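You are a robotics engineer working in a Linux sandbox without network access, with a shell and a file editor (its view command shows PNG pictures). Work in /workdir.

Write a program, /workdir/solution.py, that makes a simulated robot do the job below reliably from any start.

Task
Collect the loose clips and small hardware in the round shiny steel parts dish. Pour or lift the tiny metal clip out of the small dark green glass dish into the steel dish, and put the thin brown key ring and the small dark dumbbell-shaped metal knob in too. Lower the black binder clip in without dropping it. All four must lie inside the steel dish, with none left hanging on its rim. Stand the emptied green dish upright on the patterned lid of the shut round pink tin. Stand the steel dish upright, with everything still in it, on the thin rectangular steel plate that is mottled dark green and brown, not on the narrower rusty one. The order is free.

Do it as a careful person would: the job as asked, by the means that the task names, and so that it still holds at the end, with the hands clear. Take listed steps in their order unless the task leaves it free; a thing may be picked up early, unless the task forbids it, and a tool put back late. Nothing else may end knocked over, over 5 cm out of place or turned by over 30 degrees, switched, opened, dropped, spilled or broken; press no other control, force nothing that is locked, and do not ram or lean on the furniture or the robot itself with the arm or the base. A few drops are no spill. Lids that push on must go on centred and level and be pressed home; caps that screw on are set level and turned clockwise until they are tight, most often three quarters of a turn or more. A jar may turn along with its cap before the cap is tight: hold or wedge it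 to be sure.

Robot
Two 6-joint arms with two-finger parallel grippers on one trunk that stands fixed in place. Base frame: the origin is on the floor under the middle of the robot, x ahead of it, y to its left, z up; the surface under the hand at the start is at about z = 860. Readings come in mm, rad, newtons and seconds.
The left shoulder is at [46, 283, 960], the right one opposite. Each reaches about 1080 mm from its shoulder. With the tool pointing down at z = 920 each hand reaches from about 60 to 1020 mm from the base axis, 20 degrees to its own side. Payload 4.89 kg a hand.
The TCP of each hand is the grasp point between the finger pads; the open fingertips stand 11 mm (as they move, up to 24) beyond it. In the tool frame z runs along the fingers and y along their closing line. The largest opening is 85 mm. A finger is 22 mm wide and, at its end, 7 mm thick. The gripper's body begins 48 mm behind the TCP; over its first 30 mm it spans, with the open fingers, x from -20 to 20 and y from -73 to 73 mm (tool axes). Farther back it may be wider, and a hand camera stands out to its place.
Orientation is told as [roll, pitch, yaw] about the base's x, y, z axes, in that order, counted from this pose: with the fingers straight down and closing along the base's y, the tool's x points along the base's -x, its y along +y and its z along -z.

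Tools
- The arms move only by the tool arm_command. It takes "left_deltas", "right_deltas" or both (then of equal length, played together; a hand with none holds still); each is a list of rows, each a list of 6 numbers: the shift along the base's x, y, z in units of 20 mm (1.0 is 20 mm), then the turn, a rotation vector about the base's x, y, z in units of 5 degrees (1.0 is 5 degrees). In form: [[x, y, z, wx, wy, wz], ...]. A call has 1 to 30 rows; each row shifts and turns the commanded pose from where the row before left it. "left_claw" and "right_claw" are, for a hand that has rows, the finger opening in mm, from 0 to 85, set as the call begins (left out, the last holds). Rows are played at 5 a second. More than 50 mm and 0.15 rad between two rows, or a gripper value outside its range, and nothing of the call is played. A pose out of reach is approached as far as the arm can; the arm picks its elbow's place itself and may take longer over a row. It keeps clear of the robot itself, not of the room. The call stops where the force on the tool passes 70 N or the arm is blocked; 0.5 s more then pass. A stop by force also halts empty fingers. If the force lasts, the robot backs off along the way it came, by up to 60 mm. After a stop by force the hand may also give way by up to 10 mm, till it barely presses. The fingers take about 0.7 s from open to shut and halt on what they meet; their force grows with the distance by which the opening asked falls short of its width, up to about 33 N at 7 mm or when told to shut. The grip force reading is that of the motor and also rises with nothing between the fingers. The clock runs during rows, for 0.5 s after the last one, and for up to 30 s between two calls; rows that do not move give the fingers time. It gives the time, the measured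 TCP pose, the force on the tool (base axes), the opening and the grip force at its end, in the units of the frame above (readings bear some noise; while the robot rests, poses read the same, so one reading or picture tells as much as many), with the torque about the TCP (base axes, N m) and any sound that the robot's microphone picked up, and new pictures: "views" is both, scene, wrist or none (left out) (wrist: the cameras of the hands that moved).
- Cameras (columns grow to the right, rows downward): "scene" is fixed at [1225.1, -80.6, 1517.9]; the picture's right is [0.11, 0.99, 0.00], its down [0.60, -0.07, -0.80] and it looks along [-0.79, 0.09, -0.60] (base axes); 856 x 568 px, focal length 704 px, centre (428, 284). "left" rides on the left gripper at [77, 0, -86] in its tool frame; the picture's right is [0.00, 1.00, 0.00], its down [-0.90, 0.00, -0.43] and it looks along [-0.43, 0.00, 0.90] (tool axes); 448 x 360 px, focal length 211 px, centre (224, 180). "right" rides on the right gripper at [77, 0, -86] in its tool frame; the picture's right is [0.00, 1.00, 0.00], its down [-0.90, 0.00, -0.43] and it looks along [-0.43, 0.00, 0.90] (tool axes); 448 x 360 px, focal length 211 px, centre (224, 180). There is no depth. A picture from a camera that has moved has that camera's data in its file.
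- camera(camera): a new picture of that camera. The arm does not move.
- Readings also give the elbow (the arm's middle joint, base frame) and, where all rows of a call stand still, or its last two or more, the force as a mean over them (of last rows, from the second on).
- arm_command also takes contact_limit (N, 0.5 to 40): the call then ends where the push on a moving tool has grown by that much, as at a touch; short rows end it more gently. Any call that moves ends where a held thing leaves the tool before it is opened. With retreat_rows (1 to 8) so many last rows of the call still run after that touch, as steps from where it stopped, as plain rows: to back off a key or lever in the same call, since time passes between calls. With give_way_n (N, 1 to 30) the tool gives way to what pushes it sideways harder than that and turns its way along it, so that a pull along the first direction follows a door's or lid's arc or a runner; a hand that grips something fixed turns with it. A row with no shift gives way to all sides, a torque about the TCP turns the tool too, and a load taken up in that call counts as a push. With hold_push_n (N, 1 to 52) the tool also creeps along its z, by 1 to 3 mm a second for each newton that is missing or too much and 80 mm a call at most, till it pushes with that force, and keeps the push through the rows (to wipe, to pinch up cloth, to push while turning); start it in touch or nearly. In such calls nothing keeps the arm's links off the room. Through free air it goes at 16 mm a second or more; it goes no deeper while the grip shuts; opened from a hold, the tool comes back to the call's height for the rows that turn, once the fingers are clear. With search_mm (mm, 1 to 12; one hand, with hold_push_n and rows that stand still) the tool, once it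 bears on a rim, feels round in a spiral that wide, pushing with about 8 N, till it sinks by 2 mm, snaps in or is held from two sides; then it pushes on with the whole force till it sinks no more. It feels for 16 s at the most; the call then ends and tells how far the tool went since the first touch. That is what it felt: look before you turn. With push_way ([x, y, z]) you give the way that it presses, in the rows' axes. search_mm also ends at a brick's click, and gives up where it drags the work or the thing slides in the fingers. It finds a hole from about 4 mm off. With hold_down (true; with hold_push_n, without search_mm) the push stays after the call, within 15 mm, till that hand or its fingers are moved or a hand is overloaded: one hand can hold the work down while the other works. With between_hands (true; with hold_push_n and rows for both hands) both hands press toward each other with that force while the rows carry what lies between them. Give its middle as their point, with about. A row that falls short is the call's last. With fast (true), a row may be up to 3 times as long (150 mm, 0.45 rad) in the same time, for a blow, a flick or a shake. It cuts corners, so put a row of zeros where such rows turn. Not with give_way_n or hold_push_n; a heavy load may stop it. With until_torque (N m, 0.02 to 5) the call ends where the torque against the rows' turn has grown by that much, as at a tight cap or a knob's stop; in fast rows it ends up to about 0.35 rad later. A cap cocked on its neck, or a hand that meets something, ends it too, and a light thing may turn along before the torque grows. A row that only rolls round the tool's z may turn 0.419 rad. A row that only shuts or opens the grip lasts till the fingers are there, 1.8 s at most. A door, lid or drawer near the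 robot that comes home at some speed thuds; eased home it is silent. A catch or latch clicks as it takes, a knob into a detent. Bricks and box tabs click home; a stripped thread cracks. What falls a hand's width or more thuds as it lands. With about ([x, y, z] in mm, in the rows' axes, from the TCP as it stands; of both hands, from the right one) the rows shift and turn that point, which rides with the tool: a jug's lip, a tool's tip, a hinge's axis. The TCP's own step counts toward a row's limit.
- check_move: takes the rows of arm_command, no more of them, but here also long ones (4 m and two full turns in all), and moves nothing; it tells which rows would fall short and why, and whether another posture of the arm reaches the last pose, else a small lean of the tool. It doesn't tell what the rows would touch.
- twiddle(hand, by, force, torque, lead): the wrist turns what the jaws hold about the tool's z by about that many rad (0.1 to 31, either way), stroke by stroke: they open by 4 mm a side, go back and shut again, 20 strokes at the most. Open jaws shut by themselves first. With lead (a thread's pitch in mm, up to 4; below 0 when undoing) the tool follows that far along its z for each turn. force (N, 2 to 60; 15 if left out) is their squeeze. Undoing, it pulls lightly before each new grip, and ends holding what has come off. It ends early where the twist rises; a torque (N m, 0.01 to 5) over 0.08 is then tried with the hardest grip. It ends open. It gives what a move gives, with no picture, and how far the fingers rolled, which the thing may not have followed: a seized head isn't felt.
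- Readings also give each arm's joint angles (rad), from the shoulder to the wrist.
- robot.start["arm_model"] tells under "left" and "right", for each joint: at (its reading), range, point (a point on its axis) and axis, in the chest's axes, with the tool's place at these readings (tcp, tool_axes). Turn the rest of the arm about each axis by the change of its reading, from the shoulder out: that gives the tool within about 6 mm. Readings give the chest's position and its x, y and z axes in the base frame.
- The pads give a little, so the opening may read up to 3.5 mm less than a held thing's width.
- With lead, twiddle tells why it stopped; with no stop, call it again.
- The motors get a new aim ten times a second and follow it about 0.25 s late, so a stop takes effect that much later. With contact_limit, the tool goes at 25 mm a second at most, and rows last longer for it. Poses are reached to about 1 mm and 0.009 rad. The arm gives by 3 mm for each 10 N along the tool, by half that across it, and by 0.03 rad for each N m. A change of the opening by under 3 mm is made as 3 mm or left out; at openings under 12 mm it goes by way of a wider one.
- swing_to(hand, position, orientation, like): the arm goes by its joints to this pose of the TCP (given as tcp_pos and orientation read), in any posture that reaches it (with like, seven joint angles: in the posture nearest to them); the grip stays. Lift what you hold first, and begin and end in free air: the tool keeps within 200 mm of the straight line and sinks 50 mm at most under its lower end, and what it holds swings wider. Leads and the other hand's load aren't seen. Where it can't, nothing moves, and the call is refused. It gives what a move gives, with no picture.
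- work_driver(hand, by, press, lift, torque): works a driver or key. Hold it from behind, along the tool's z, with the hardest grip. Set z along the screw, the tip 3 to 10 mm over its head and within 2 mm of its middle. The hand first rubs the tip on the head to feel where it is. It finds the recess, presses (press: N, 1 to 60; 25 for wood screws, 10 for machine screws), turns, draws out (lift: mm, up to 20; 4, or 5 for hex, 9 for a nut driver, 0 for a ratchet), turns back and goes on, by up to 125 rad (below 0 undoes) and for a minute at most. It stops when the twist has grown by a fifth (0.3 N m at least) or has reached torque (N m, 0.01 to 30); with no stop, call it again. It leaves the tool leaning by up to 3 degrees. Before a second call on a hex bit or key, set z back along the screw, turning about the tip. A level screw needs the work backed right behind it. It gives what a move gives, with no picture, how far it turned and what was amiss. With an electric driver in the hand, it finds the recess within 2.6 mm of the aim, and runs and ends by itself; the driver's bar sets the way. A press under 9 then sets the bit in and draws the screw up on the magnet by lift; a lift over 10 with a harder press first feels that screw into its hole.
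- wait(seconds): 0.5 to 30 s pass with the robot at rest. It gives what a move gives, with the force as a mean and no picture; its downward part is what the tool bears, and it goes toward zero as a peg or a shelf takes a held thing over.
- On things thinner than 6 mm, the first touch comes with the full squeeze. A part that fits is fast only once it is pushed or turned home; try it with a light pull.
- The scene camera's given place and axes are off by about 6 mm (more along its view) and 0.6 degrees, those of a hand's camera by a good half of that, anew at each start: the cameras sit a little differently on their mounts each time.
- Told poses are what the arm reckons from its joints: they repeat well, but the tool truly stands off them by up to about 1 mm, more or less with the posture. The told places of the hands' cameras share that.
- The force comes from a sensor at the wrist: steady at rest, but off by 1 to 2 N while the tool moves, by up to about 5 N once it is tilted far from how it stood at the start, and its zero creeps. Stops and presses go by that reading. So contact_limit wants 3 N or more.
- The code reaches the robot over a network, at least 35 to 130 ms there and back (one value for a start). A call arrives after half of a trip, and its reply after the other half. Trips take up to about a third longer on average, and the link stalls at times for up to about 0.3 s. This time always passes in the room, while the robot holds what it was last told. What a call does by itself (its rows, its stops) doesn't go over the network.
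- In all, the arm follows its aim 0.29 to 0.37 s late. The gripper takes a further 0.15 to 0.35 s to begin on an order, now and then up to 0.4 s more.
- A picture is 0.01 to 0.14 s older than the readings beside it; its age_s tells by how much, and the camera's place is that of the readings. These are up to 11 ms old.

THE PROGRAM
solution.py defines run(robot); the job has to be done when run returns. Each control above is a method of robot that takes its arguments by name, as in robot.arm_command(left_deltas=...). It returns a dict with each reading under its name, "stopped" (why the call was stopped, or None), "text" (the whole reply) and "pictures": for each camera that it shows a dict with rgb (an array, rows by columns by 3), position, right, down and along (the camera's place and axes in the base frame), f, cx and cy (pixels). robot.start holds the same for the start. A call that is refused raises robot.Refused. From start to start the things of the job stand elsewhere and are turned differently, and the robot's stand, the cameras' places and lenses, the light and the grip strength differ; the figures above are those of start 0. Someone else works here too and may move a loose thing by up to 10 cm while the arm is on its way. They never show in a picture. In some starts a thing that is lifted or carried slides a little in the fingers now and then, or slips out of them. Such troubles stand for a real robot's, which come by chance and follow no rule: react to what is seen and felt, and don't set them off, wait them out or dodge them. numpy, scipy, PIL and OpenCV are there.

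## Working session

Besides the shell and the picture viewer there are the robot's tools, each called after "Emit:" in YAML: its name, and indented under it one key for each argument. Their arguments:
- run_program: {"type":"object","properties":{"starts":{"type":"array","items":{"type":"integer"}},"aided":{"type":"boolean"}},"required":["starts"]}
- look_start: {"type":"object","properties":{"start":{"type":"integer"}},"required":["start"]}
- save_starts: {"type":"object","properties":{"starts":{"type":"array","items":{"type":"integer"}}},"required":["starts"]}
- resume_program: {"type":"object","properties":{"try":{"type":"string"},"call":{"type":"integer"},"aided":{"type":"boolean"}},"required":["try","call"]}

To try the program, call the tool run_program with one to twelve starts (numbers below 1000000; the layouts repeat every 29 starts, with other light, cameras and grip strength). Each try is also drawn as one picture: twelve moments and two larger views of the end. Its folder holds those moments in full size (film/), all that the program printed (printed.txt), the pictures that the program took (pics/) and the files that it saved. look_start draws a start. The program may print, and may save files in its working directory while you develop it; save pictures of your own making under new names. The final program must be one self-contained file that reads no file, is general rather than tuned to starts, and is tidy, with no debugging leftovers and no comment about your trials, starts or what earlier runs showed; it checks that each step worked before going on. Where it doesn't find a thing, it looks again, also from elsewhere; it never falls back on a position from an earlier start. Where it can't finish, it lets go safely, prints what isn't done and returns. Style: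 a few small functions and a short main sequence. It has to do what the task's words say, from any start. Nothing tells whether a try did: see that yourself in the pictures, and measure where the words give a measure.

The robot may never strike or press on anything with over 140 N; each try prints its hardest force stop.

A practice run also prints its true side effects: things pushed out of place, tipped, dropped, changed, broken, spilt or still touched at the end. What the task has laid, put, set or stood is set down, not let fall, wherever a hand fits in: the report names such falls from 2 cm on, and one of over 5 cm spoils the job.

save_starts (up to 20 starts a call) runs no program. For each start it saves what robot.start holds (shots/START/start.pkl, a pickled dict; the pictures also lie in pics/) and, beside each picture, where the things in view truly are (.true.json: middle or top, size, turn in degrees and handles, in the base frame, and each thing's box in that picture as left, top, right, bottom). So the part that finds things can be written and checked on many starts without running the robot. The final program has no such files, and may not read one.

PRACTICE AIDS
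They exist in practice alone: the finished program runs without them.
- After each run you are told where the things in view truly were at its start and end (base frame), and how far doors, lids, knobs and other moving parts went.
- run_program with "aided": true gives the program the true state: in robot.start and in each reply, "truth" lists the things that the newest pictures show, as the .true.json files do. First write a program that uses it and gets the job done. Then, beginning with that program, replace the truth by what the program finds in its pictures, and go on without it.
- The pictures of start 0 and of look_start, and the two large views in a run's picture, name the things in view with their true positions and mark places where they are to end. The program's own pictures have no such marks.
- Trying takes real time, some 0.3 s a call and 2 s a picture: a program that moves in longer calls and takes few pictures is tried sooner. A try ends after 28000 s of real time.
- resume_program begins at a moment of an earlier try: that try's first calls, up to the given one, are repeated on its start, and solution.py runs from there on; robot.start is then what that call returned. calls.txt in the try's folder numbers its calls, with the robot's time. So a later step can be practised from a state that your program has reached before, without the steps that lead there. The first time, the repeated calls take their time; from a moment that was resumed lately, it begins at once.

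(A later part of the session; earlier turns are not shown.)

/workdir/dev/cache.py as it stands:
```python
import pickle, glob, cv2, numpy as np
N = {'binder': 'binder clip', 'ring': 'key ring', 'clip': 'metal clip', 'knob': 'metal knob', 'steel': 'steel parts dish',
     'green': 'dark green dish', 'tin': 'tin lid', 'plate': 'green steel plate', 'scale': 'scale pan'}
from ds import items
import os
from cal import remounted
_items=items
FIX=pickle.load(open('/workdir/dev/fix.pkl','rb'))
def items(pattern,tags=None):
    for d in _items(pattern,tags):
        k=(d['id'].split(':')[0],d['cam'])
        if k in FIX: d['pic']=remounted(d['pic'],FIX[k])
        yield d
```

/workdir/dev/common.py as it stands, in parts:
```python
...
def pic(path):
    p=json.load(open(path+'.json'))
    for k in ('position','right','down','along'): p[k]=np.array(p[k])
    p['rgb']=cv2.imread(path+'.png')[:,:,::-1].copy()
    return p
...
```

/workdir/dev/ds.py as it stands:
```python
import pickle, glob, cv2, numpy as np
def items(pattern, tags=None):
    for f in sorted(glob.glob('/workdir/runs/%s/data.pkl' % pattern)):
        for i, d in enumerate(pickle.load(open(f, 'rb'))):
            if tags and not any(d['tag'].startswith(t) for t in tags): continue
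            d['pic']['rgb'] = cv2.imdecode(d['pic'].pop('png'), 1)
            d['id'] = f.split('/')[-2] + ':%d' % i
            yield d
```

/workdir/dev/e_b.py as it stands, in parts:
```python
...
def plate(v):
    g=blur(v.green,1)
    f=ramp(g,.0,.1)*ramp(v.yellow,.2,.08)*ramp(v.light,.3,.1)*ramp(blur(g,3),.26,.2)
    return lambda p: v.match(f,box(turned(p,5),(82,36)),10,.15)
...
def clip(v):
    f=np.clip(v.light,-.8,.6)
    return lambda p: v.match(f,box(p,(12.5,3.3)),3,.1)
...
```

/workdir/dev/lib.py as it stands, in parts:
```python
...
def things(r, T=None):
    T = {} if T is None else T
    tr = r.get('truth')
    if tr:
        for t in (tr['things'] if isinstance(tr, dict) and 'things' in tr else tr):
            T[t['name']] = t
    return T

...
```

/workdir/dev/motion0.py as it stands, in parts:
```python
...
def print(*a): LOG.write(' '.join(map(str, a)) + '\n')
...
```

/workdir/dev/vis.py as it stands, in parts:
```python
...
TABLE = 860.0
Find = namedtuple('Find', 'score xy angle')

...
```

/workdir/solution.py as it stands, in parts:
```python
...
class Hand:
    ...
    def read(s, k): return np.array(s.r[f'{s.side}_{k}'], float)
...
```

View /workdir/dev/a.png

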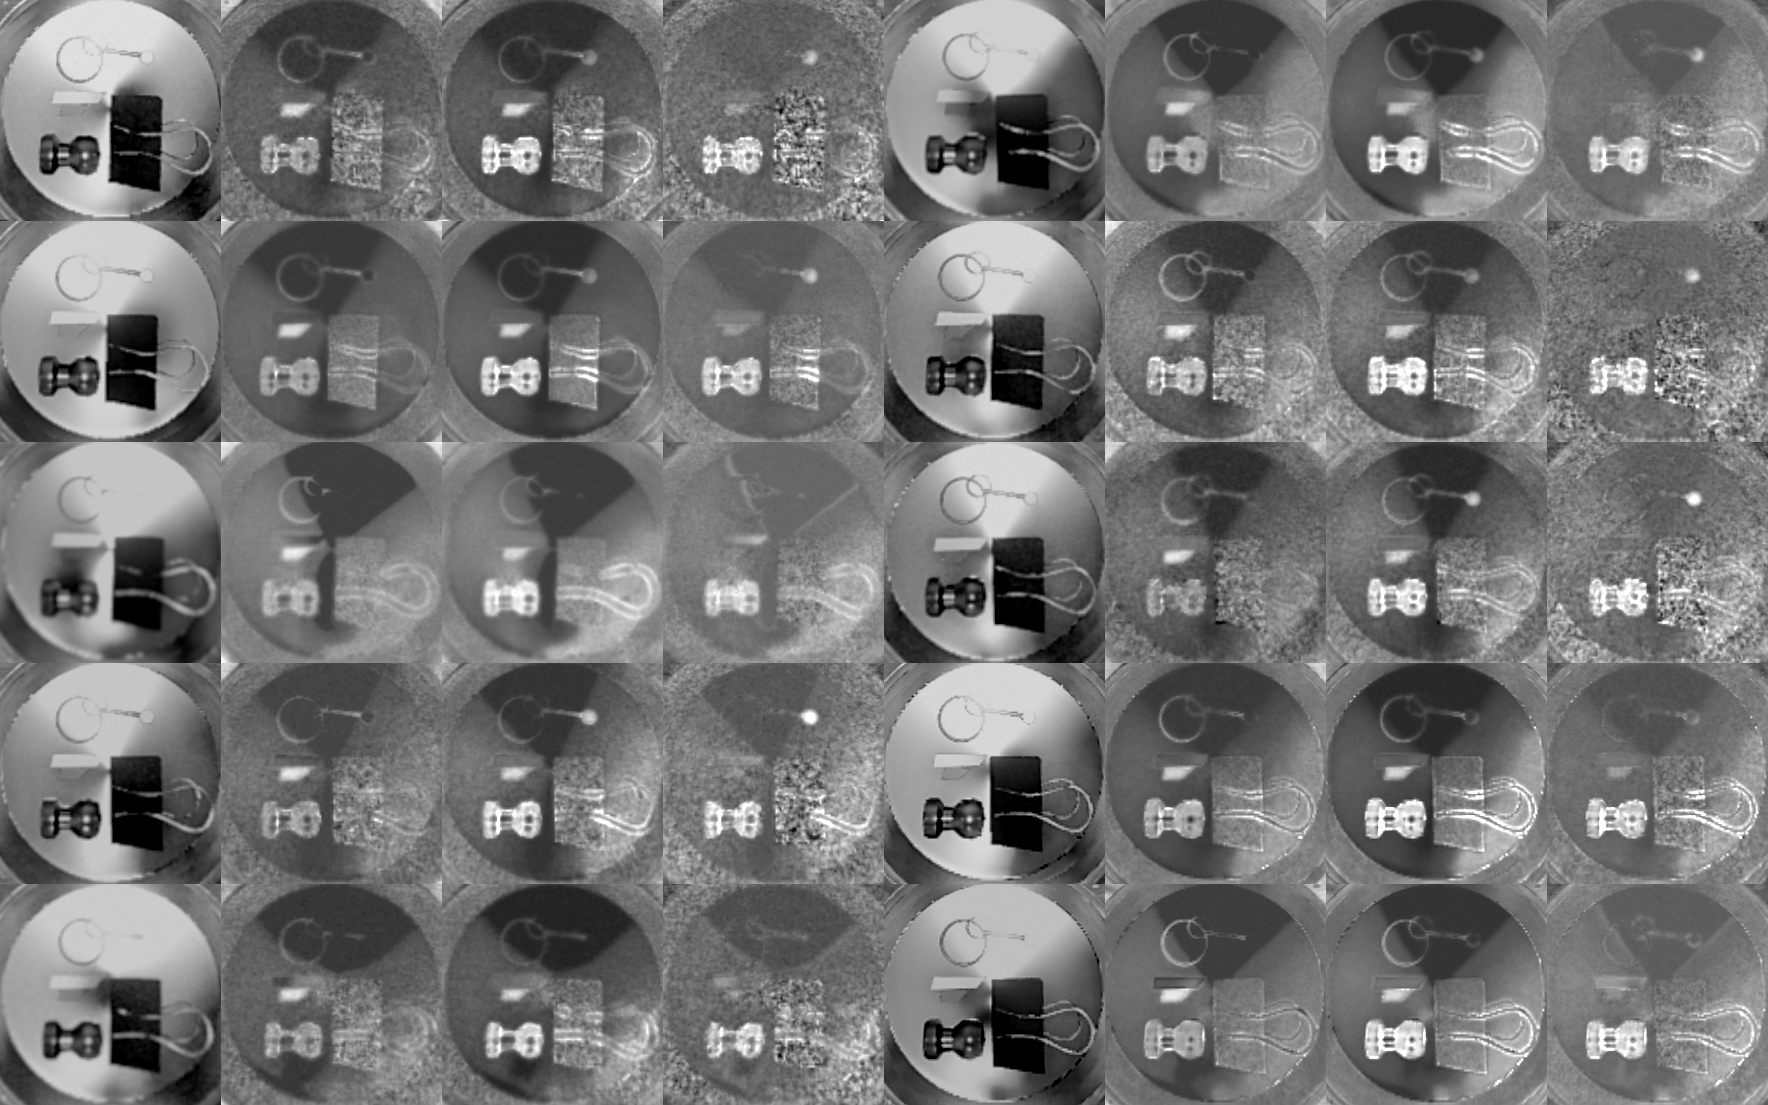

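```bash
cd /workdir/dev && cat > sol.py <<'E'
"""Gathers four small parts in the steel dish, then stands the green dish on the tin and the steel dish on the plate.

Lengths are in mm and angles in degrees, in the base frame. Things are found by their colour and outline in the
hand cameras' pictures, heights are found by touch, and a step that goes wrong is begun again from a new look.
"""
from collections import namedtuple
from itertools import combinations

import cv2
import numpy as np
from scipy.optimize import least_squares
from scipy.spatial.transform import Rotation

BENCH = 860.0           # height of the bench top
RIM = BENCH + 42        # height of the steel dish's rim
FLOOR = BENCH + 14.5    # height of the steel dish's floor
TRAVEL = BENCH + 170    # height of the TCP at which an empty hand clears all that stands on the bench
CAMERA = 77.0           # how far a hand's camera stands from its TCP, towards the robot at yaw 0
TRIES = 4


class Mishap(Exception):
    """A step did not go as it should."""


# ---------------------------------------------------------------- geometry

def turned(v, angle):
    c, s = np.cos(np.radians(angle)), np.sin(np.radians(angle))
    return np.asarray(v, float) @ np.array([[c, s], [-s, c]])


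def apart(a, b):
    return np.linalg.norm(np.subtract(a, b), axis=-1)


def ramp(x, zero, one):
    return np.clip((x - zero) / (one - zero), 0, 1)


def grid(half, res):
    steps = np.arange(-int(half / res), int(half / res) + 1) * res
    return np.stack(np.meshgrid(steps, steps, indexing='ij'), -1)


def disc(p, radius, at=(0, 0)):
    """Distance of the points p from an outline, negative inside; box and wire likewise."""
    return apart(p, at) - radius


def box(p, half, at=(0, 0)):
    return (abs(p - at) - half).max(-1)


def wire(p, a, b):
    way = np.subtract(b, a)
    return apart(p, a + np.clip((p - a) @ way / (way @ way), 0, 1)[..., None] * way)


# ---------------------------------------------------------------- pictures

def axes(pic):
    return np.array([pic['right'], pic['down'], pic['along']])


def tones(pic):
    """Lightness, redness and yellowness of each pixel as log ratios, counted from those of the bench's wood."""
    log = np.log(pic['rgb'].astype(np.float32) + 8)
    light, red, yellow = log.mean(2), log[..., 0] - log[..., 1], log[..., 1] - log[..., 2]
    wood = (light > 3.6) & (red > .17) & (red < .7) & (yellow > .1) & (abs(red - yellow) < .17)
    image = np.dstack([light, red, yellow])
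    return image - np.median(image[wood if wood.any() else ~wood], 0)


class View:
    """A hand camera's picture redrawn as seen from straight above, for things at the height z."""

    def __init__(self, pic, centre, half, z, res):
        self.xy, self.res = grid(half, res) + centre, res
        ray = (np.insert(self.xy, 2, z, -1) - pic['position']) @ axes(pic).T
        u, v = (ray[..., k] / np.maximum(ray[..., 2], 1) for k in (0, 1))
        col, row = np.float32([pic['cx'] + pic['f'] * u - .5, pic['cy'] + pic['f'] * v - .5])
        rows, cols = pic['rgb'].shape[:2]
        clear_of_fingers = v < .12 + np.maximum(abs(u) - .57, 0) / 1.5
        self.seen = np.float32((col > 0) & (col < cols - 1) & (row > 0) & (row < rows - 1) & clear_of_fingers)
        image = cv2.remap(tones(pic), col, row, cv2.INTER_LINEAR, borderMode=cv2.BORDER_REPLICATE)
        self.light, self.red, self.yellow = cv2.split(image)
        self.green = self.yellow - self.red

    def blur(self, layer, mm):
        return cv2.GaussianBlur(np.float32(layer), (0, 0), mm / self.res)

    def fine(self, layer, mm):
        """What stands out of a layer and is narrower than mm."""
        width = round(mm / self.res) | 1
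        return cv2.morphologyEx(layer, cv2.MORPH_TOPHAT, cv2.getStructuringElement(cv2.MORPH_ELLIPSE, (width, width)))

    def match(self, layer, outline, margin, noise, in_sight=.8):
        """For each place, from 0 to 1: how well the layer is high inside the outline and low in a margin round it."""
        inside = ramp(outline, self.res / 2, -self.res / 2)
        around = ramp(outline - margin, self.res / 2, -self.res / 2) - inside
        sums = np.dstack([self.seen, self.seen * layer, self.seen * layer ** 2])
        a, b = (cv2.filter2D(sums, -1, np.float32(w / w.sum()), borderType=cv2.BORDER_CONSTANT)
                for w in (inside, around))
        shown = ramp(np.minimum(a, b)[..., 0], 0, in_sight)
        a, b = (m[..., 1:] / np.maximum(m[..., :1], .01) for m in (a, b))
        mean, square = cv2.split((a + b) / 2)
        return ((a - b)[..., 0] / 2 / np.sqrt(abs(square - mean ** 2) + noise ** 2)).clip(0) * shown


def remounted(pic, error):
    """The picture with its camera's told place shifted and turned by the error of the mount."""
    right, down, along = Rotation.from_rotvec(error[3:], degrees=True).as_matrix() @ axes(pic)
    return dict(pic, position=pic['position'] + error[:3] @ axes(pic), right=right, down=down, along=along)


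def on_bench(pic, xy, error):
    """Where points that a picture seems to show on the bench lie, given the error of the mount."""
    true = remounted(pic, error)
    rays = (np.insert(xy, 2, BENCH, -1) - pic['position']) @ axes(pic).T @ axes(true)
    return (true['position'] + rays * (BENCH - true['position'][2]) / rays[:, 2:])[:, :2]


def same_spots(one, other):
    """Spots of the wood's grain in one view, and where the other view shows them."""
    grain = [v.blur(v.light, 1) - v.blur(v.light, 6) for v in (one, other)]
    wood = [v.seen * (abs(v.blur(v.red, 3)) < .12) * (abs(v.blur(v.light, 3)) < .7) for v in (one, other)]
    mask = np.pad(cv2.erode(np.uint8(wood[0] * wood[1]), np.ones((25, 25)))[32:-32, 32:-32], 32)
    spots = cv2.goodFeaturesToTrack(grain[0], 80, .01, 15, mask=mask, blockSize=7)
    pairs = []
    for c, r in [] if spots is None else np.int32(spots[:, 0]):
        patch, window = grain[0][r - 14:r + 15, c - 14:c + 15], grain[1][r - 32:r + 33, c - 32:c + 33]
        _, likeness, _, (dc, dr) = cv2.minMaxLoc(cv2.matchTemplate(window, patch, cv2.TM_CCOEFF_NORMED))
        if likeness > .6:
            pairs.append([one.xy[r, c], one.xy[r + dr - 18, c + dc - 18]])
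    return np.reshape(pairs, (-1, 2, 2))


def mount_error(pics, centre):
    """The error of a camera's mount under which the grain lines up in all of its pictures."""
    views = [(pic, View(pic, centre, 260, BENCH, 1.0)) for pic in pics]
    pairs = [(p, q, same_spots(a, b)) for (p, a), (q, b) in combinations(views, 2)]

    def misfit(error):
        gaps = [(on_bench(p, xy[:, 0], error) - on_bench(q, xy[:, 1], error)).ravel() for p, q, xy in pairs]
        return np.concatenate([error / np.repeat([6, .6], 3), *gaps])

    return least_squares(misfit, least_squares(misfit, np.zeros(6), loss='soft_l1').x, loss='cauchy').x


# ---------------------------------------------------------------- what the things look like
# Each of these takes a view and gives a function that scores every place in it, for points p in the thing's own axes.

def pink_rim(v):
    pink = ramp(v.red - v.yellow, .4, .8)
    return lambda p: v.match(pink, abs(disc(p, 50.5)) - 4.5, 6, .15, in_sight=.4)


def steel_rim(v):
    grey = np.clip(-v.red, -.05, .2)
    return lambda p: v.match(grey, np.where(disc(p, 62) > 0, disc(p, 74), np.inf), 9, .02, in_sight=.5)


def green_disc(v):
    green = v.blur(v.green, 1.5).clip(0, .25) * ramp(v.yellow, .25, .12)
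    return lambda p: v.match(green, disc(p, 43), 8, .05)


def mottled_oblong(v):
    dull = ramp(v.yellow, .2, .08) * ramp(v.light, .3, .1) * ramp(v.blur(v.green, 6), .26, .2)
    green = ramp(v.blur(v.green, 2), 0, .1) * dull
    return lambda p: v.match(green, box(p, (82, 36)), 10, .15)


def olive_dumbbell(v):
    olive = v.blur(v.green, 1).clip(0, .2) * ramp(v.red, -.28, -.18)
    dark = ramp(v.blur(v.light, 4.5), .1, -.2)

    def score(p):
        ball, waist, foot = disc(p, 11, (7.5, 0)), box(p, (15, 6.5)), box(p, (4.3, 10.7), (-12.2, 0))
        return v.match(olive, np.minimum.reduce([ball, waist, foot]).clip(p[..., 0] - 15.5), 9, .03) * dark
    return score


def black_block_with_handles(v):
    bright = v.fine(v.light, 6)
    black = np.clip(bright - v.light - v.blur(v.red, 1.5), .1, .75)
    wires = v.blur(bright.clip(0, .6), 2.2)

    def score(p):
        side = np.dstack([p[..., 0], abs(p[..., 1])])
        bow = np.where(p[..., 0] > 20, abs(disc(p, 12, (26, 0))), np.inf)
        handle = np.minimum.reduce([wire(side, (-10, 8), (7, 5)), wire(side, (7, 5), (20, 10)), bow])
        return np.sqrt(v.match(black, box(p, (13.5, 25), (1.5, 0)), 14, .06) * v.match(wires, handle - 2.5, 20, .04))
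    return score


def loop_with_key(v):
    glints = (v.fine(v.light, 12) - .3).clip(0)
    brass = (v.fine(v.blur(v.yellow + .5 * v.green, .9), 12) + .3 * glints).clip(0, .25)

    def score(p):
        loops = np.minimum(abs(disc(p, 12.9, (-38.3, 1.9))) - 1.1, abs(disc(p, 5.5, (-28.8, 9.7))) - 1.8)
        key = np.minimum(wire(p, (-25.7, 6.2), (0, 0)) - 2, disc(p, 4.3))
        return np.minimum(v.match(brass, loops, 4, .015), v.match(brass, key, 4, .015))
    return lambda p: np.maximum(score(p), score(p * (1, -1)))


def pale_bar(v):
    pale = v.light.clip(-.8, .6)
    return lambda p: v.match(pale, box(p, (13.5, 3.5)), 9, .1)


# How a thing looks, at which height, how far its outline and margin reach, which turns to try, and the least score.
Look = namedtuple('Look', 'scorer height reach angles least')
LOOKS = {
    'tin': Look(pink_rim, 19, 63, [0], .45),
    'steel dish': Look(steel_rim, 42, 85, [0], .52),
    'green dish': Look(green_disc, 11, 53, [0], .55),
    'plate': Look(mottled_oblong, 2, 105, range(0, 180, 6), .6),
    'knob': Look(olive_dumbbell, 11, 30, range(0, 360, 10), .66),
    'binder clip': Look(black_block_with_handles, 14, 62, range(0, 360, 8), .6),
    'key ring': Look(loop_with_key, 3, 58, range(0, 360, 8), .4),
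    'metal clip': Look(pale_bar, 12, 28, range(0, 180, 6), .6),
}
Sighting = namedtuple('Sighting', 'score xy angle')


def locate(name, pic, centre, within, raised=0):
    """The best match for a thing in a picture, within so far of the centre; raised is the height of what it lies on."""
    look = LOOKS[name]
    view = View(pic, centre, within + look.reach, BENCH + raised + look.height, 1.5)
    score, near = look.scorer(view), apart(view.xy, centre) <= within
    best = Sighting(0, np.array(centre, float), 0)
    for angle in look.angles:
        scores = score(turned(grid(look.reach, view.res), -angle)) * near
        if scores.max() > best.score:
            best = Sighting(scores.max(), view.xy[np.unravel_index(scores.argmax(), scores.shape)], angle)
    return best
E
cat > e_e.py <<'E'
import sys, collections, time
from cache import *; import sol; from sol import *
from common import project
np.set_printoptions(precision=2,suppress=True,linewidth=200)
M={'binder':('binder clip',(0,-12),90,360),'ring':('key ring',(24.7,-2.5),0,360),'clip':('metal clip',(-2.3,2.8),42,180),'knob':('knob',(0,0),0,180)}
def tab(v):
    f=v.fine(v.blur(v.red+v.yellow,.7),14).clip(0,.4)*ramp(v.light,-.6,-.3)
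    return lambda p: v.match(f,box(p,(6.5,3)),7,.04)
LOOKS['tab']=Look(tab,2,20,range(0,180,15),0); M['tab']=('tab',(1,-5),42,180); N['tab']=N['clip']
R=collections.defaultdict(list)
for d in items('008_start*',['over steel','put binder']):
    st=d['truth'][N['steel']]; c=np.array(st['centre'][:2])
    for n,(name,off,dy,sym) in M.items():
        t=d['truth'][N[n]]; xy=turned(off,t['yaw'])+t['centre'][:2]
        s=locate(name,d['pic'],c,50,14)
        there=apart(xy,c)<60
        if there and d['tag']!='over steel': continue
        R[n,there,d['tag']].append((s.score,apart(s.xy,xy) if there else 0))
for k,v in sorted(R.items()):
    v=np.array(v); print(k,len(v),'score',np.percentile(v[:,0],[0,10,50,90,100]),'err',np.percentile(v[:,1],[50,90,100]))
E
time python e_e.py
```

```text
('binder', np.True_, 'over steel') 48 score [0.54 0.58 0.61 0.67 0.7 ] err [1.66 2.74 3.83]
('clip', np.False_, 'over steel') 12 score [0.53 0.53 0.56 0.62 0.65] err [0. 0. 0.]
('clip', np.False_, 'put binder') 12 score [0.47 0.47 0.52 0.66 0.67] err [0. 0. 0.]
('clip', np.True_, 'over steel') 36 score [0.54 0.57 0.61 0.69 0.74] err [27.98 62.53 64.85]
('knob', np.False_, 'over steel') 12 score [0.39 0.4  0.46 0.5  0.52] err [0. 0. 0.]
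('knob', np.False_, 'put binder') 12 score [0.39 0.39 0.43 0.5  0.53] err [0. 0. 0.]
('knob', np.True_, 'over steel') 36 score [0.49 0.68 0.73 0.81 0.84] err [1.46 2.5  5.22]
('ring', np.False_, 'put binder') 12 score [0.24 0.26 0.28 0.3  0.32] err [0. 0. 0.]
('ring', np.True_, 'over steel') 48 score [0.27 0.35 0.46 0.57 0.65] err [ 1.08  2.51 58.35]
('tab', np.False_, 'over steel') 12 score [0.52 0.54 0.57 0.69 0.71] err [0. 0. 0.]
('tab', np.False_, 'put binder') 12 score [0.23 0.24 0.41 0.57 0.6 ] err [0. 0. 0.]
('tab', np.True_, 'over steel') 36 score [0.54 0.7  0.83 0.87 0.89] err [ 1.47 37.56 53.23]
real	2m36.494s
user	2m35.184s
sys	0m0.722s
```

```bash
cd /workdir/dev && python - <<'E'
s=open('sol.py').read()
s=s.replace('''    """A hand camera's picture redrawn as seen from straight above, for things at the height z."""

    def __init__(self, pic, centre, half, z, res):
        self.xy, self.res = grid(half, res) + centre, res
        ray = (np.insert(self.xy, 2, z, -1) - pic['position']) @ axes(pic).T
        u, v = (ray[..., k] / np.maximum(ray[..., 2], 1) for k in (0, 1))
''','''    """A hand camera's picture redrawn as seen from straight above, for things at the height z.

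    Covers are level discs (xy, z, radius) that hide what lies behind them.
    """

    def __init__(self, pic, centre, half, z, res, covers=()):
        self.xy, self.res = grid(half, res) + centre, res
        ray = np.insert(self.xy, 2, z, -1) - pic['position']
        u, v = (ray @ pic[axis] / np.maximum(ray @ pic['along'], 1) for axis in ('right', 'down'))
''')
s=s.replace('''& clear_of_fingers)
''','''& clear_of_fingers)
        for xy, level, radius in covers:
            crossing = pic['position'] + ray * (level - pic['position'][2]) / ray[..., 2:]
            self.seen *= apart(crossing[..., :2], xy) > radius
''')
s=s.replace('''def locate(name, pic, centre, within, raised=0):
    """The best match for a thing in a picture, within so far of the centre; raised is the height of what it lies on."""
    look = LOOKS[name]
    view = View(pic, centre, within + look.reach, BENCH + raised + look.height, 1.5)
''','''def locate(name, pic, centre, within, covers=()):
    """The best match for a thing in a picture, within so far of the centre."""
    look = LOOKS[name]
    view = View(pic, centre, within + look.reach, BENCH + look.height, 1.5, covers)
''')
s+='''

def not_bare(pic, xy):
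    """Whether something warm in colour or dark lies at this place on the steel dish's floor."""
    view = View(pic, xy, 30, FLOOR + 4, 1.0)
    odd = (view.fine(view.blur(view.red + view.yellow, .7), 16) > .12) | (view.light < -.6)
    return (odd * view.seen)[apart(view.xy, xy) < 14].sum() > 20


# ---------------------------------------------------------------- the hands

def fingertips(opening):
    """How far the fingertips stand beyond the TCP."""
    return np.interp(opening, [0, 12, 25, 40, 60, 85], [23.7, 24.1, 23.7, 22.2, 18.7, 11])


class Hand:
    def __init__(self, robot, side):
        self.robot, self.side, self.sign = robot, side, 1 if side == 'left' else -1
        self.reply, self.error = robot.start, np.zeros(6)
        self.taken_at = None

    def reading(self, name):
        return np.array(self.reply[f'{self.side}_{name}'], float)

    @property
    def pos(self):
        return self.reading('tcp_pos')

    @property
    def yaw(self):
        return np.degrees(self.reading('orientation')[2])

    def play(self, rows, **options):
        """Plays the rows and tells whether they were stopped."""
        for first in range(0, len(rows), 30):
            self.reply = self.robot.arm_command(**{f'{self.side}_deltas': rows[first:first + 30].tolist()}, **options)
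            if self.taken_at is not None and self.reading('opening') < 1.5:
                self.taken_at = None
                raise Slip('it slipped out of the fingers')
            if self.reply['stopped']:
                return True
        return False

    def rows_to(self, pos, yaw, lean, step):
        now = np.degrees(self.reading('orientation'))
        goal = np.array([now[0] if lean is None else lean, 0, now[2] if yaw is None else yaw])
        count = int(max(apart(pos, self.pos) / step, apart(goal, now) / 8)) + 1
        way = Rotation.from_euler('xyz', np.linspace(now, goal, count + 1), degrees=True)
        turns = (way[1:] * way[:-1].inv()).as_rotvec(degrees=True)
        return np.c_[np.tile((pos - self.pos) / count / 20, (count, 1)), turns / 5]

    def move(self, pos, yaw=None, lean=None, step=45):
        """A straight move through free air."""
        if self.play(self.rows_to(pos, yaw, lean, step)) or apart(self.pos, pos) > 6:
            raise Mishap(f'the {self.side} hand did not get to its place')

    def rise_to(self, z, step=12):
        self.move([*self.pos[:2], z], step=step)

    def feel_to(self, pos, force=3):
        """Goes on to pos till it touches something, slowly over the last stretch, and tells whether it did."""
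        slow_from = pos + (self.pos - pos) * min(1, 14 / apart(pos, self.pos))
        return (self.play(self.rows_to(slow_from, None, None, 5), contact_limit=force)
                or self.play(self.rows_to(pos, None, None, 2), contact_limit=force))

    def open(self, opening):
        self.taken_at = None
        if abs(self.reading('opening') - opening) > 2:
            self.play(np.zeros((2, 6)), **{f'{self.side}_claw': opening})

    def grasp(self, least, most):
        """Shuts the fingers, which have to halt on something of the right width."""
        before = float(self.reading('opening'))
        self.open(0)
        if not least < self.reading('opening') < most:
            self.open(min(before, 85))
            raise Mishap('the fingers did not shut on it')
        self.taken_at = self.pos, self.yaw

    def carry(self, xy, yaw=None, step=20):
        """A level move. Tall things stand at the back of the bench, so the far end of the way runs straight along x."""
        near, far = sorted([self.pos[:2], xy], key=lambda end: end[0])
        z = self.pos[2]
        if apart(near, far) > 40:
            self.move([far[0] - min(130, .6 * (far[0] - near[0])), far[1], z], step=step)
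        self.move([*xy, z], yaw, step=step)

    def travel(self, xy, yaw=0, lean=0, z=TRAVEL):
        """Moves the empty hand above all that stands on the bench."""
        if self.pos[2] < TRAVEL - 25:
            self.rise_to(TRAVEL, step=25)
        self.move([*xy, z], yaw, lean)

    def park(self):
        place = [350, self.sign * 480, TRAVEL + 70]
        if apart(self.pos, place) > 6:
            self.travel(place[:2], z=place[2])

    def picture(self):
        pic = self.robot.camera(camera=self.side)['pictures'][self.side]
        return remounted(pic, self.error)

    def look_down(self, xy, yaw=0, z=TRAVEL):
        """A picture from nearly straight above xy."""
        self.travel(xy + turned((CAMERA - 30, 0), yaw), yaw, z=z)
        return self.picture()

    def calibrate(self):
        spot = np.array([450., self.sign * 300])
        poses = (0, TRAVEL + 50), (-80, TRAVEL - 20), (0, TRAVEL - 20), (80, TRAVEL - 20)
        self.error = mount_error([self.look_down(spot, yaw, z) for yaw, z in poses], spot)

    def put_back(self):
        """Sets what the hand still holds down where it was taken from, and lets go."""
        if self.taken_at is not None:
            pos, yaw = self.taken_at
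            self.rise_to(max(self.pos[2], pos[2] + 45))
            self.carry(pos[:2], yaw)
            self.feel_to(pos - (0, 0, 4))
            self.open(float(self.reading('opening')) + 12)


# ---------------------------------------------------------------- finding things

class Bench:
    """The two hands, the pictures of the last sweep, and where each thing was last seen."""

    def __init__(self, robot):
        self.hands = Hand(robot, 'left'), Hand(robot, 'right')
        self.sweep, self.sweeps, self.known = [], 0, {}

    def hand_for(self, y):
        """The hand on that side; the other one goes out of its way."""
        hand, other = self.hands if y > 0 else self.hands[::-1]
        other.park()
        return hand

    def covers(self, name):
        """The steel dish, whose reflections could be taken for other things."""
        xy = self.known.get('steel dish')
        return [] if xy is None or name == 'steel dish' else [(xy, RIM, 78), (xy, BENCH, 62)]

    def look_around(self):
        """Pictures of the whole bench, each time from somewhat other places."""
        shift = turned((50, 0), 100 * self.sweeps) if self.sweeps else np.zeros(2)
        spots = [shift + (x, y) for y in (380, 130, -130, -380) for x in (310, 490, 670)]
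        self.sweep = [(xy, self.hand_for(xy[1]).look_down(xy, z=TRAVEL + 40)) for xy in spots]
        self.sweeps += 1

    def likely_places(self, name):
        found = [locate(name, pic, xy + (20, 0), 190, self.covers(name)) for xy, pic in self.sweep]
        places = []
        for seen in sorted(found, key=lambda seen: -seen.score):
            if seen.score > .7 * LOOKS[name].least and all(apart(seen.xy, xy) > 50 for xy in places):
                places.append(seen.xy)
        return places[:4]

    def look_over(self, name, xy):
        """The thing as seen from straight above it, or None if it is not near xy."""
        for _ in range(3):
            seen = locate(name, self.hand_for(xy[1]).look_down(xy), xy, 100, self.covers(name))
            if seen.score < .8 * LOOKS[name].least:
                break
            if apart(seen.xy, xy) < 25 and seen.score > LOOKS[name].least:
                self.known[name] = seen.xy
                return seen
            if apart(seen.xy, xy) < 10:
                break
            xy = seen.xy
        return None

    def search(self, name):
        """Places to look at: where the thing was and round about, then the likely ones of ever new sweeps."""
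        if name in self.known:
            xy = self.known[name]
            yield from [xy] + [xy + turned((90, 0), angle) for angle in (180, 90, 0, 270)]
        elif self.sweep:
            yield from self.likely_places(name)
        for _ in range(2):
            self.look_around()
            yield from self.likely_places(name)

    def find(self, name):
        for xy in self.search(name):
            seen = self.look_over(name, xy)
            if seen:
                return seen
        raise Mishap(f'the {name} was not found')

    def still_there(self, hand, name, covers=()):
        """Whether a loaded hand sees the thing where it was last seen; if it is elsewhere, that is noted."""
        was = self.known[name]
        seen = locate(name, hand.picture(), was, 120, covers)
        if seen.score < .8 * LOOKS[name].least:
            raise Mishap(f'the {name} is out of sight')
        self.known[name] = seen.xy
        return apart(seen.xy, was) < 6


# ---------------------------------------------------------------- the steps

# Opening to come down with, width, height of the fingertips in the grasp, and place and direction in the steel dish.
Part = namedtuple('Part', 'opening width gap slot angle')
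PARTS = {
    'binder clip': Part(64, 50, 1.0, (12, 13), 90),
    'key ring': Part(26, 8.5, .2, (-31, 21), 90),
    'metal clip': Part(30, 8.5, 2.5, (-4, -20), None),
    'knob': Part(38, 22, 1.0, (24, -21), None),
}

# Where on the wall to pinch (radius, height), the wall's lean and width, and how high to carry above the new support.
Dish = namedtuple('Dish', 'radius height lean width clearance')
DISHES = {'green dish': Dish(38, 2, 15, 8.5, 20), 'steel dish': Dish(64, 21, 20, 3, 22)}


def pick_up(hand, part, seen, other_way):
    """Takes a part across its width, with the hand's camera on the side away from the middle of the bench."""
    middle = np.copysign(30, -seen.xy[1])
    yaw = (seen.angle - middle + 90) % 180 + middle - 90
    if other_way and abs(yaw) > 60:
        yaw -= np.copysign(180, yaw)
    tips = fingertips(part.opening)
    hand.travel(seen.xy, yaw)
    hand.open(part.opening)
    hand.rise_to(RIM + 8 + tips, step=30)
    if not hand.feel_to([*seen.xy, BENCH - 4 + tips]) or hand.pos[2] > BENCH + 9 + tips:
        raise Mishap('the fingers did not come down beside it')
    hand.rise_to(hand.pos[2] - tips + fingertips(part.width) + part.gap)
    hand.grasp(.7 * part.width, part.width + 5)
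    hand.rise_to(RIM + 6 + fingertips(part.width) + part.gap)


def lower_in(bench, hand, part, yaw):
    """Lowers the held part on to the steel dish's floor, at another spot if something lies in the way."""
    above, floor = hand.pos[2], FLOOR + fingertips(part.width) + part.gap
    for turn in (0, 0, 0, 25, -25, 180, 0):
        hand.carry(bench.known['steel dish'] + turned(part.slot, turn), yaw)
        if bench.still_there(hand, 'steel dish'):
            if hand.feel_to([*hand.pos[:2], floor - 6]) and hand.pos[2] < floor + 8:
                hand.open(part.width + 8)
                return hand.rise_to(above + 12)
            hand.rise_to(above)
    raise Mishap('it did not come to rest in the steel dish')


def collect(bench, name, attempt):
    part, dish = PARTS[name], bench.find('steel dish')
    if name == 'metal clip' and name not in bench.known:
        bench.known[name] = bench.find('green dish').xy
    seen = bench.find(name)
    hand = bench.hand_for(2 * seen.xy[1] + dish.xy[1])
    try:
        pick_up(hand, part, seen, attempt % 2)
        yaw = hand.yaw + part.angle - seen.angle if part.angle else hand.yaw
        lower_in(bench, hand, part, np.copysign(90, np.sin(np.radians(yaw))))
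        if not not_bare(hand.picture(), hand.pos[:2]):
            raise Slip('it is not where it was let go')
    except Slip:
        bench.known[name] = hand.pos[:2]
        if apart(hand.pos[:2], bench.known['steel dish']) > 75 or bench.look_over(name, hand.pos[:2]):
            raise


def pinch(hand, dish, xy, yaw):
    """Takes a dish by its wall, on the hand's own side turned by yaw."""
    lean = -hand.sign * dish.lean
    along = Rotation.from_euler('xyz', [lean, 0, yaw], degrees=True).apply([0, 0, -1])
    goal = np.r_[xy + turned((0, hand.sign * dish.radius), yaw), BENCH + dish.height] - along * fingertips(24)
    start = goal - along * 50
    hand.travel(start[:2], yaw, lean)
    hand.open(24)
    hand.move(start, step=30)
    if hand.feel_to(goal):
        if hand.pos[2] > goal[2] + 9:
            hand.move(start, step=10)
            raise Mishap('the fingers did not come down over its wall')
        hand.rise_to(hand.pos[2] + .8)
    hand.grasp(1.5, dish.width + 5)
    return along


def stand(bench, name, onto, attempt):
    dish, raised = DISHES[name], LOOKS[onto].height
    target, seen = bench.find(onto), bench.find(name)
    hand = bench.hand_for(target.xy[1])
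    along = pinch(hand, dish, seen.xy, (0, 35, -35)[attempt % 3])
    offset, resting = hand.pos[:2] - seen.xy, hand.pos[2] + raised
    try:
        for _ in range(TRIES):
            hand.rise_to(resting + dish.clearance, step=6)
            hand.carry(bench.known[onto] + offset, step=15)
            if onto == 'plate' or bench.still_there(hand, onto, [(hand.pos[:2] - offset, hand.pos[2] - resting + BENCH + raised + 10, 46)]):
                if hand.feel_to([*hand.pos[:2], resting - 6], force=5):
                    break
        else:
            raise Mishap(f'it did not come to rest on the {onto}')
    finally:
        bench.known[name] = hand.pos[:2] - offset
    hand.open(24)
    hand.move(hand.pos - along * 50, step=10)
    if apart(bench.find(name).xy, bench.known[onto]) > 15:
        raise Mishap(f'it does not stand in the middle of the {onto}')


def done(bench, what, step, *things):
    """Tries a step till it works, and tells whether it did."""
    for attempt in range(TRIES):
        try:
            for hand in bench.hands:
                hand.put_back()
            step(bench, *things, attempt)
            return True
        except (Mishap, bench.hands[0].robot.Refused) as mishap:
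            print(f'{what}: {mishap}')
    return False


def run(robot):
    bench = Bench(robot)
    for hand in bench.hands:
        bench.hand_for(hand.sign).calibrate()
    steps = [(f'put the {name} in the steel dish', collect, name) for name in PARTS]
    steps += [(f'stand the {name} on the {onto}', stand, name, onto)
              for name, onto in (('green dish', 'tin'), ('steel dish', 'plate'))]
    for step in steps:
        if not done(bench, *step):
            print('Not done:', step[0])
    for hand in bench.hands:
        hand.put_back()
        hand.park()
'''
s=s.replace('''    """A step did not go as it should."""
''','''    """A step did not go as it should."""


class Slip(Mishap):
    """What a hand held has left it."""
''')
open('sol.py','w').write(s)
E
cat > harness.py <<'E'


# ================= dev harness =================
import pickle as _pk, time as _time, builtins as _b
_LOG = open('log.txt', 'w', buffering=1); _DATA = []; _TRUTH = {}; _T = [0]; _TAG = ['']
np.set_printoptions(precision=1, suppress=True, linewidth=200)
_N = {'binder clip': 'binder clip', 'key ring': 'key ring', 'metal clip': 'metal clip', 'knob': 'metal knob', 'steel dish': 'steel parts dish',
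      'green dish': 'dark green dish', 'tin': 'tin lid', 'plate': 'green steel plate'}
def _log(*a): _LOG.write('%6.1f ' % _T[0] + ' '.join(map(str, a)) + '\n')
def print(*a): _log('!!', *a); _b.print('%.0f' % _T[0], *a)
def _note(r):
    for t in r.get('truth') or []: _TRUTH[t['name']] = t
_locate = locate
def locate(name, pic, centre, within, covers=(), **kw):
    t0 = _time.process_time(); s = _locate(name, pic, centre, within, covers, **kw)
    t = _TRUTH.get(_N.get(name))
    _log('  locate', name, 'r', within, 'at', np.round(centre), '-> %.2f' % s.score, s.xy, s.angle, '| true %s %s' % (t['centre'], t.get('yaw')) if t else '', '%.1fs' % (_time.process_time() - t0), 'pic', pic.get('n'))
    if 'n' in pic: _DATA[pic['n']]['calls'].append((name, centre, within, covers, tuple(s)))
    return s
_picture = Hand.picture
def _pic(self):
    p = _picture(self); q = {k: v for k, v in p.items() if k != 'rgb'}; q['png'] = cv2.imencode('.png', p['rgb'])[1]
    p['n'] = len(_DATA); _DATA.append(dict(tag=_TAG[0], cam=self.side, pic=q, truth=dict(_TRUTH), calls=[], pos=self.pos, held=self.taken_at is not None)); return p
Hand.picture = _pic
_not_bare = not_bare
def not_bare(pic, xy):
    r = _not_bare(pic, xy); _log('  not_bare', r); return r
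_done = done
def done(bench, what, *a):
    _TAG[0] = what; _log('STEP', what); return _done(bench, what, *a)
class _Robot:
    def __init__(s, r): s.r = r; s.start = r.start; s.Refused = r.Refused; s.n = 0
    def camera(s, **kw): r = s.r.camera(**kw); s.n += 1; _note(r); return r
    def arm_command(s, **kw):
        r = s.r.arm_command(**kw); s.n += 1; _T[0] = r['t']; h = 'left' if 'left_deltas' in kw else 'right'
        if r['stopped'] or h + '_claw' in kw:
            _log('  call', s.n, h, np.array(r[h + '_tcp_pos']), 'open', r[h + '_opening'], 'F', r[h + '_ft_force'], 'T', r[h + '_ft_torque'], 'claw %s' % kw.get(h + '_claw'), 'touch' if 'as was asked' in (r['stopped'] or '') else 'STOP ' + r['stopped'] if r['stopped'] else '')
        if 'sound' in r['text'].lower() or 'thud' in r['text']: _log('  SOUND', [l for l in r['text'].splitlines() if 'sound' in l.lower() or 'thud' in l])
        return r
_run = run
def run(robot):
    _note(robot.start)
    try: _run(_Robot(robot))
    finally: _pk.dump(_DATA, open('data.pkl', 'wb')); _log('END cpu %.0f' % _time.process_time())
E
cat sol.py harness.py > ../solution.py; python -c "import ast;ast.parse(open('../solution.py').read())"; wc -l sol.py
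```

```text
580 sol.py
```

Emit:
run_program:
  starts: [49,50]
  aided: true

```text
start 49: the program ran to its end; ended at 362 s after 177 calls; force stops 0; side effects: none; picture: runs/009_start49/film.png
truly, at the start (base frame, mm): binder clip middle [618.0, -271.0, 871.0], turned -30.0 degrees; steel parts dish middle [492.0, -10.0, 881.0], turned 161.0 degrees; metal clip middle [600.0, 200.0, 868.0], turned 90.0 degrees; key ring middle [410.0, -167.0, 864.0], turned 119.0 degrees; metal knob middle [766.0, 151.0, 871.0], turned 90.0 degrees; dark green dish middle [600.0, 200.0, 866.0], turned 90.0 degrees; tin lid middle [732.0, 323.0, 876.0], turned 90.0 degrees; green steel plate middle [601.0, -239.0, 861.0], turned -41.0 degrees; clip handle middle [612.0, -281.0, 873.0], turned to -0.0 degrees (shut 0.0, open 32.0); clip jaw middle [597.0, 198.0, 872.0], turned to -0.0 degrees (shut 0.0, open 25.0); round tin middle [732.0, 323.0, 869.0], turned 90.0 degrees; black power test lead middle [679.0, 483.0, 883.0]; scale pan middle [745.0, 25.0, 972.0], slid to 0.0 (shut 0.0, open 20.0); hinge leaf middle [700.0, -452.0, 862.0], turned 98.0 degrees; round steel block middle [742.0, 102.0, 877.0], turned 90.0 degrees; hinge leaf middle [688.0, -488.0, 862.0], turned 76.0 degrees
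truly, at the end (base frame, mm): binder clip middle [620.0, -212.0, 885.0], turned -1.0 degrees; steel parts dish middle [605.0, -238.0, 883.0], turned 160.0 degrees; metal clip middle [601.0, -256.0, 879.0], turned 46.0 degrees; key ring middle [572.0, -240.0, 880.0], turned 93.0 degrees; metal knob middle [627.0, -259.0, 887.0], turned 88.0 degrees; dark green dish middle [732.0, 325.0, 885.0], turned 89.0 degrees; tin lid middle [732.0, 323.0, 876.0], turned 90.0 degrees; green steel plate middle [601.0, -239.0, 861.0], turned -41.0 degrees; black power test lead middle [679.0, 483.0, 883.0]; clip jaw middle [596.0, -256.0, 883.0], turned to -0.0 degrees (shut 0.0, open 25.0); hinge leaf middle [688.0, -488.0, 862.0], turned 76.0 degrees; hinge leaf middle [700.0, -452.0, 862.0], turned 98.0 degrees; hinge leaf middle [701.0, -523.0, 862.0], turned 110.0 degrees; clip handle middle [620.0, -224.0, 887.0], turned to -0.0 degrees (shut 0.0, open 32.0); 12 volt supply middle [685.0, 684.0, 905.0], turned 0.0 degrees
truly, parts that move: clip handle turns from 0 (shut) to 32 (open) degrees: -0 at the start, -0 to -0 on the way, -0 at the end; clip jaw turns from 0 (shut) to 25 (open) degrees: -0 at the start, -0 to -0 on the way, -0 at the end; scale pan slides from 0 (shut) to 20 (open) mm: 0 at the start, 0 to 0 on the way, 0 at the end; supply switch turns from -12 (shut) to 12 (open) degrees: -12 at the start, -12 to -12 on the way, -12 at the end; up key slides from 0 (shut) to 1 (open) mm: -0 at the start, -0 to -0 on the way, -0 at the end; right key slides from 0 (shut) to 1 (open) mm: -0 at the start, -0 to -0 on the way, -0 at the end; preset store key slides from 0 (shut) to 1 (open) mm: -0 at the start, -0 to -0 on the way, -0 at the end; home key slides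 from 0 (shut) to 1 (open) mm: -0 at the start, -0 to -0 on the way, -0 at the end

start 50: the program ran to its end; ended at 368 s after 182 calls; force stops 0; side effects: none; picture: runs/009_start50/film.png
truly, at the start (base frame, mm): binder clip middle [533.0, -316.0, 871.0], turned -134.0 degrees; steel parts dish middle [301.0, 136.0, 881.0], turned -157.0 degrees; metal clip middle [500.0, 200.0, 868.0], turned 90.0 degrees; key ring middle [403.0, -161.0, 864.0], turned 142.0 degrees; metal knob middle [666.0, 151.0, 871.0], turned 90.0 degrees; dark green dish middle [500.0, 200.0, 866.0], turned 90.0 degrees; tin lid middle [632.0, 323.0, 876.0], turned 90.0 degrees; green steel plate middle [569.0, -307.0, 861.0], turned -145.0 degrees; scale pan middle [645.0, 25.0, 972.0], slid to 0.0 (shut 0.0, open 20.0); clip jaw middle [497.0, 197.0, 872.0], turned to -0.0 degrees (shut 0.0, open 25.0); long bolt middle [661.0, -87.0, 868.0], turned 90.0 degrees; spring scale middle [666.0, 23.0, 904.0], turned 84.0 degrees; round tin middle [632.0, 323.0, 869.0], turned 90.0 degrees; gasket eye middle [707.0, -126.0, 871.0], turned 88.0 degrees; clip handle middle [525.0, -308.0, 873.0], turned to -0.0 degrees (shut 0.0, open 32.0); round steel block middle [642.0, 101.0, 877.0], turned 90.0 degrees
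truly, at the end (base frame, mm): binder clip middle [580.0, -286.0, 885.0], turned 1.0 degrees; steel parts dish middle [566.0, -307.0, 883.0], turned -155.0 degrees; metal clip middle [566.0, -326.0, 879.0], turned 50.0 degrees; key ring middle [533.0, -314.0, 880.0], turned 94.0 degrees; metal knob middle [592.0, -329.0, 887.0], turned 90.0 degrees; dark green dish middle [634.0, 323.0, 885.0], turned 89.0 degrees; tin lid middle [632.0, 323.0, 876.0], turned 90.0 degrees; green steel plate middle [569.0, -307.0, 861.0], turned -145.0 degrees; red test plug middle [555.0, 645.0, 963.0], turned 90.0 degrees; black power test lead middle [579.0, 482.0, 883.0]; hinge leaf middle [588.0, -488.0, 862.0], turned 76.0 degrees; clip jaw middle [562.0, -326.0, 883.0], turned to -0.0 degrees (shut 0.0, open 25.0); figure-eight plug middle [600.0, -600.0, 897.0], turned 90.0 degrees; hinge leaf middle [600.0, -452.0, 862.0], turned 98.0 degrees; hinge leaf middle [601.0, -524.0, 862.0], turned 110.0 degrees; supply switch middle [619.0, 616.0, 908.0], turned to -12.0 degrees (shut -12.0, open 12.0)
truly, parts that move: scale pan slides from 0 (shut) to 20 (open) mm: 0 at the start, 0 to 0 on the way, 0 at the end; clip jaw turns from 0 (shut) to 25 (open) degrees: -0 at the start, -0 to -0 on the way, -0 at the end; clip handle turns from 0 (shut) to 32 (open) degrees: -0 at the start, -0 to -0 on the way, -0 at the end; supply switch turns from -12 (shut) to 12 (open) degrees: -12 at the start, -12 to -12 on the way, -12 at the end; blue right key slides from 0 (shut) to 1 (open) mm: -0 at the start, -0 to -0 on the way, -0 at the end; blue up key slides from 0 (shut) to 1 (open) mm: -0 at the start, -0 to -0 on the way, -0 at the end; home key slides from 0 (shut) to 1 (open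) mm: -0 at the start, -0 to -0 on the way, -0 at the end; left key slides from 0 (shut) to 1 (open) mm: -0 at the start, -0 to -0 on the way, -0 at the end
```

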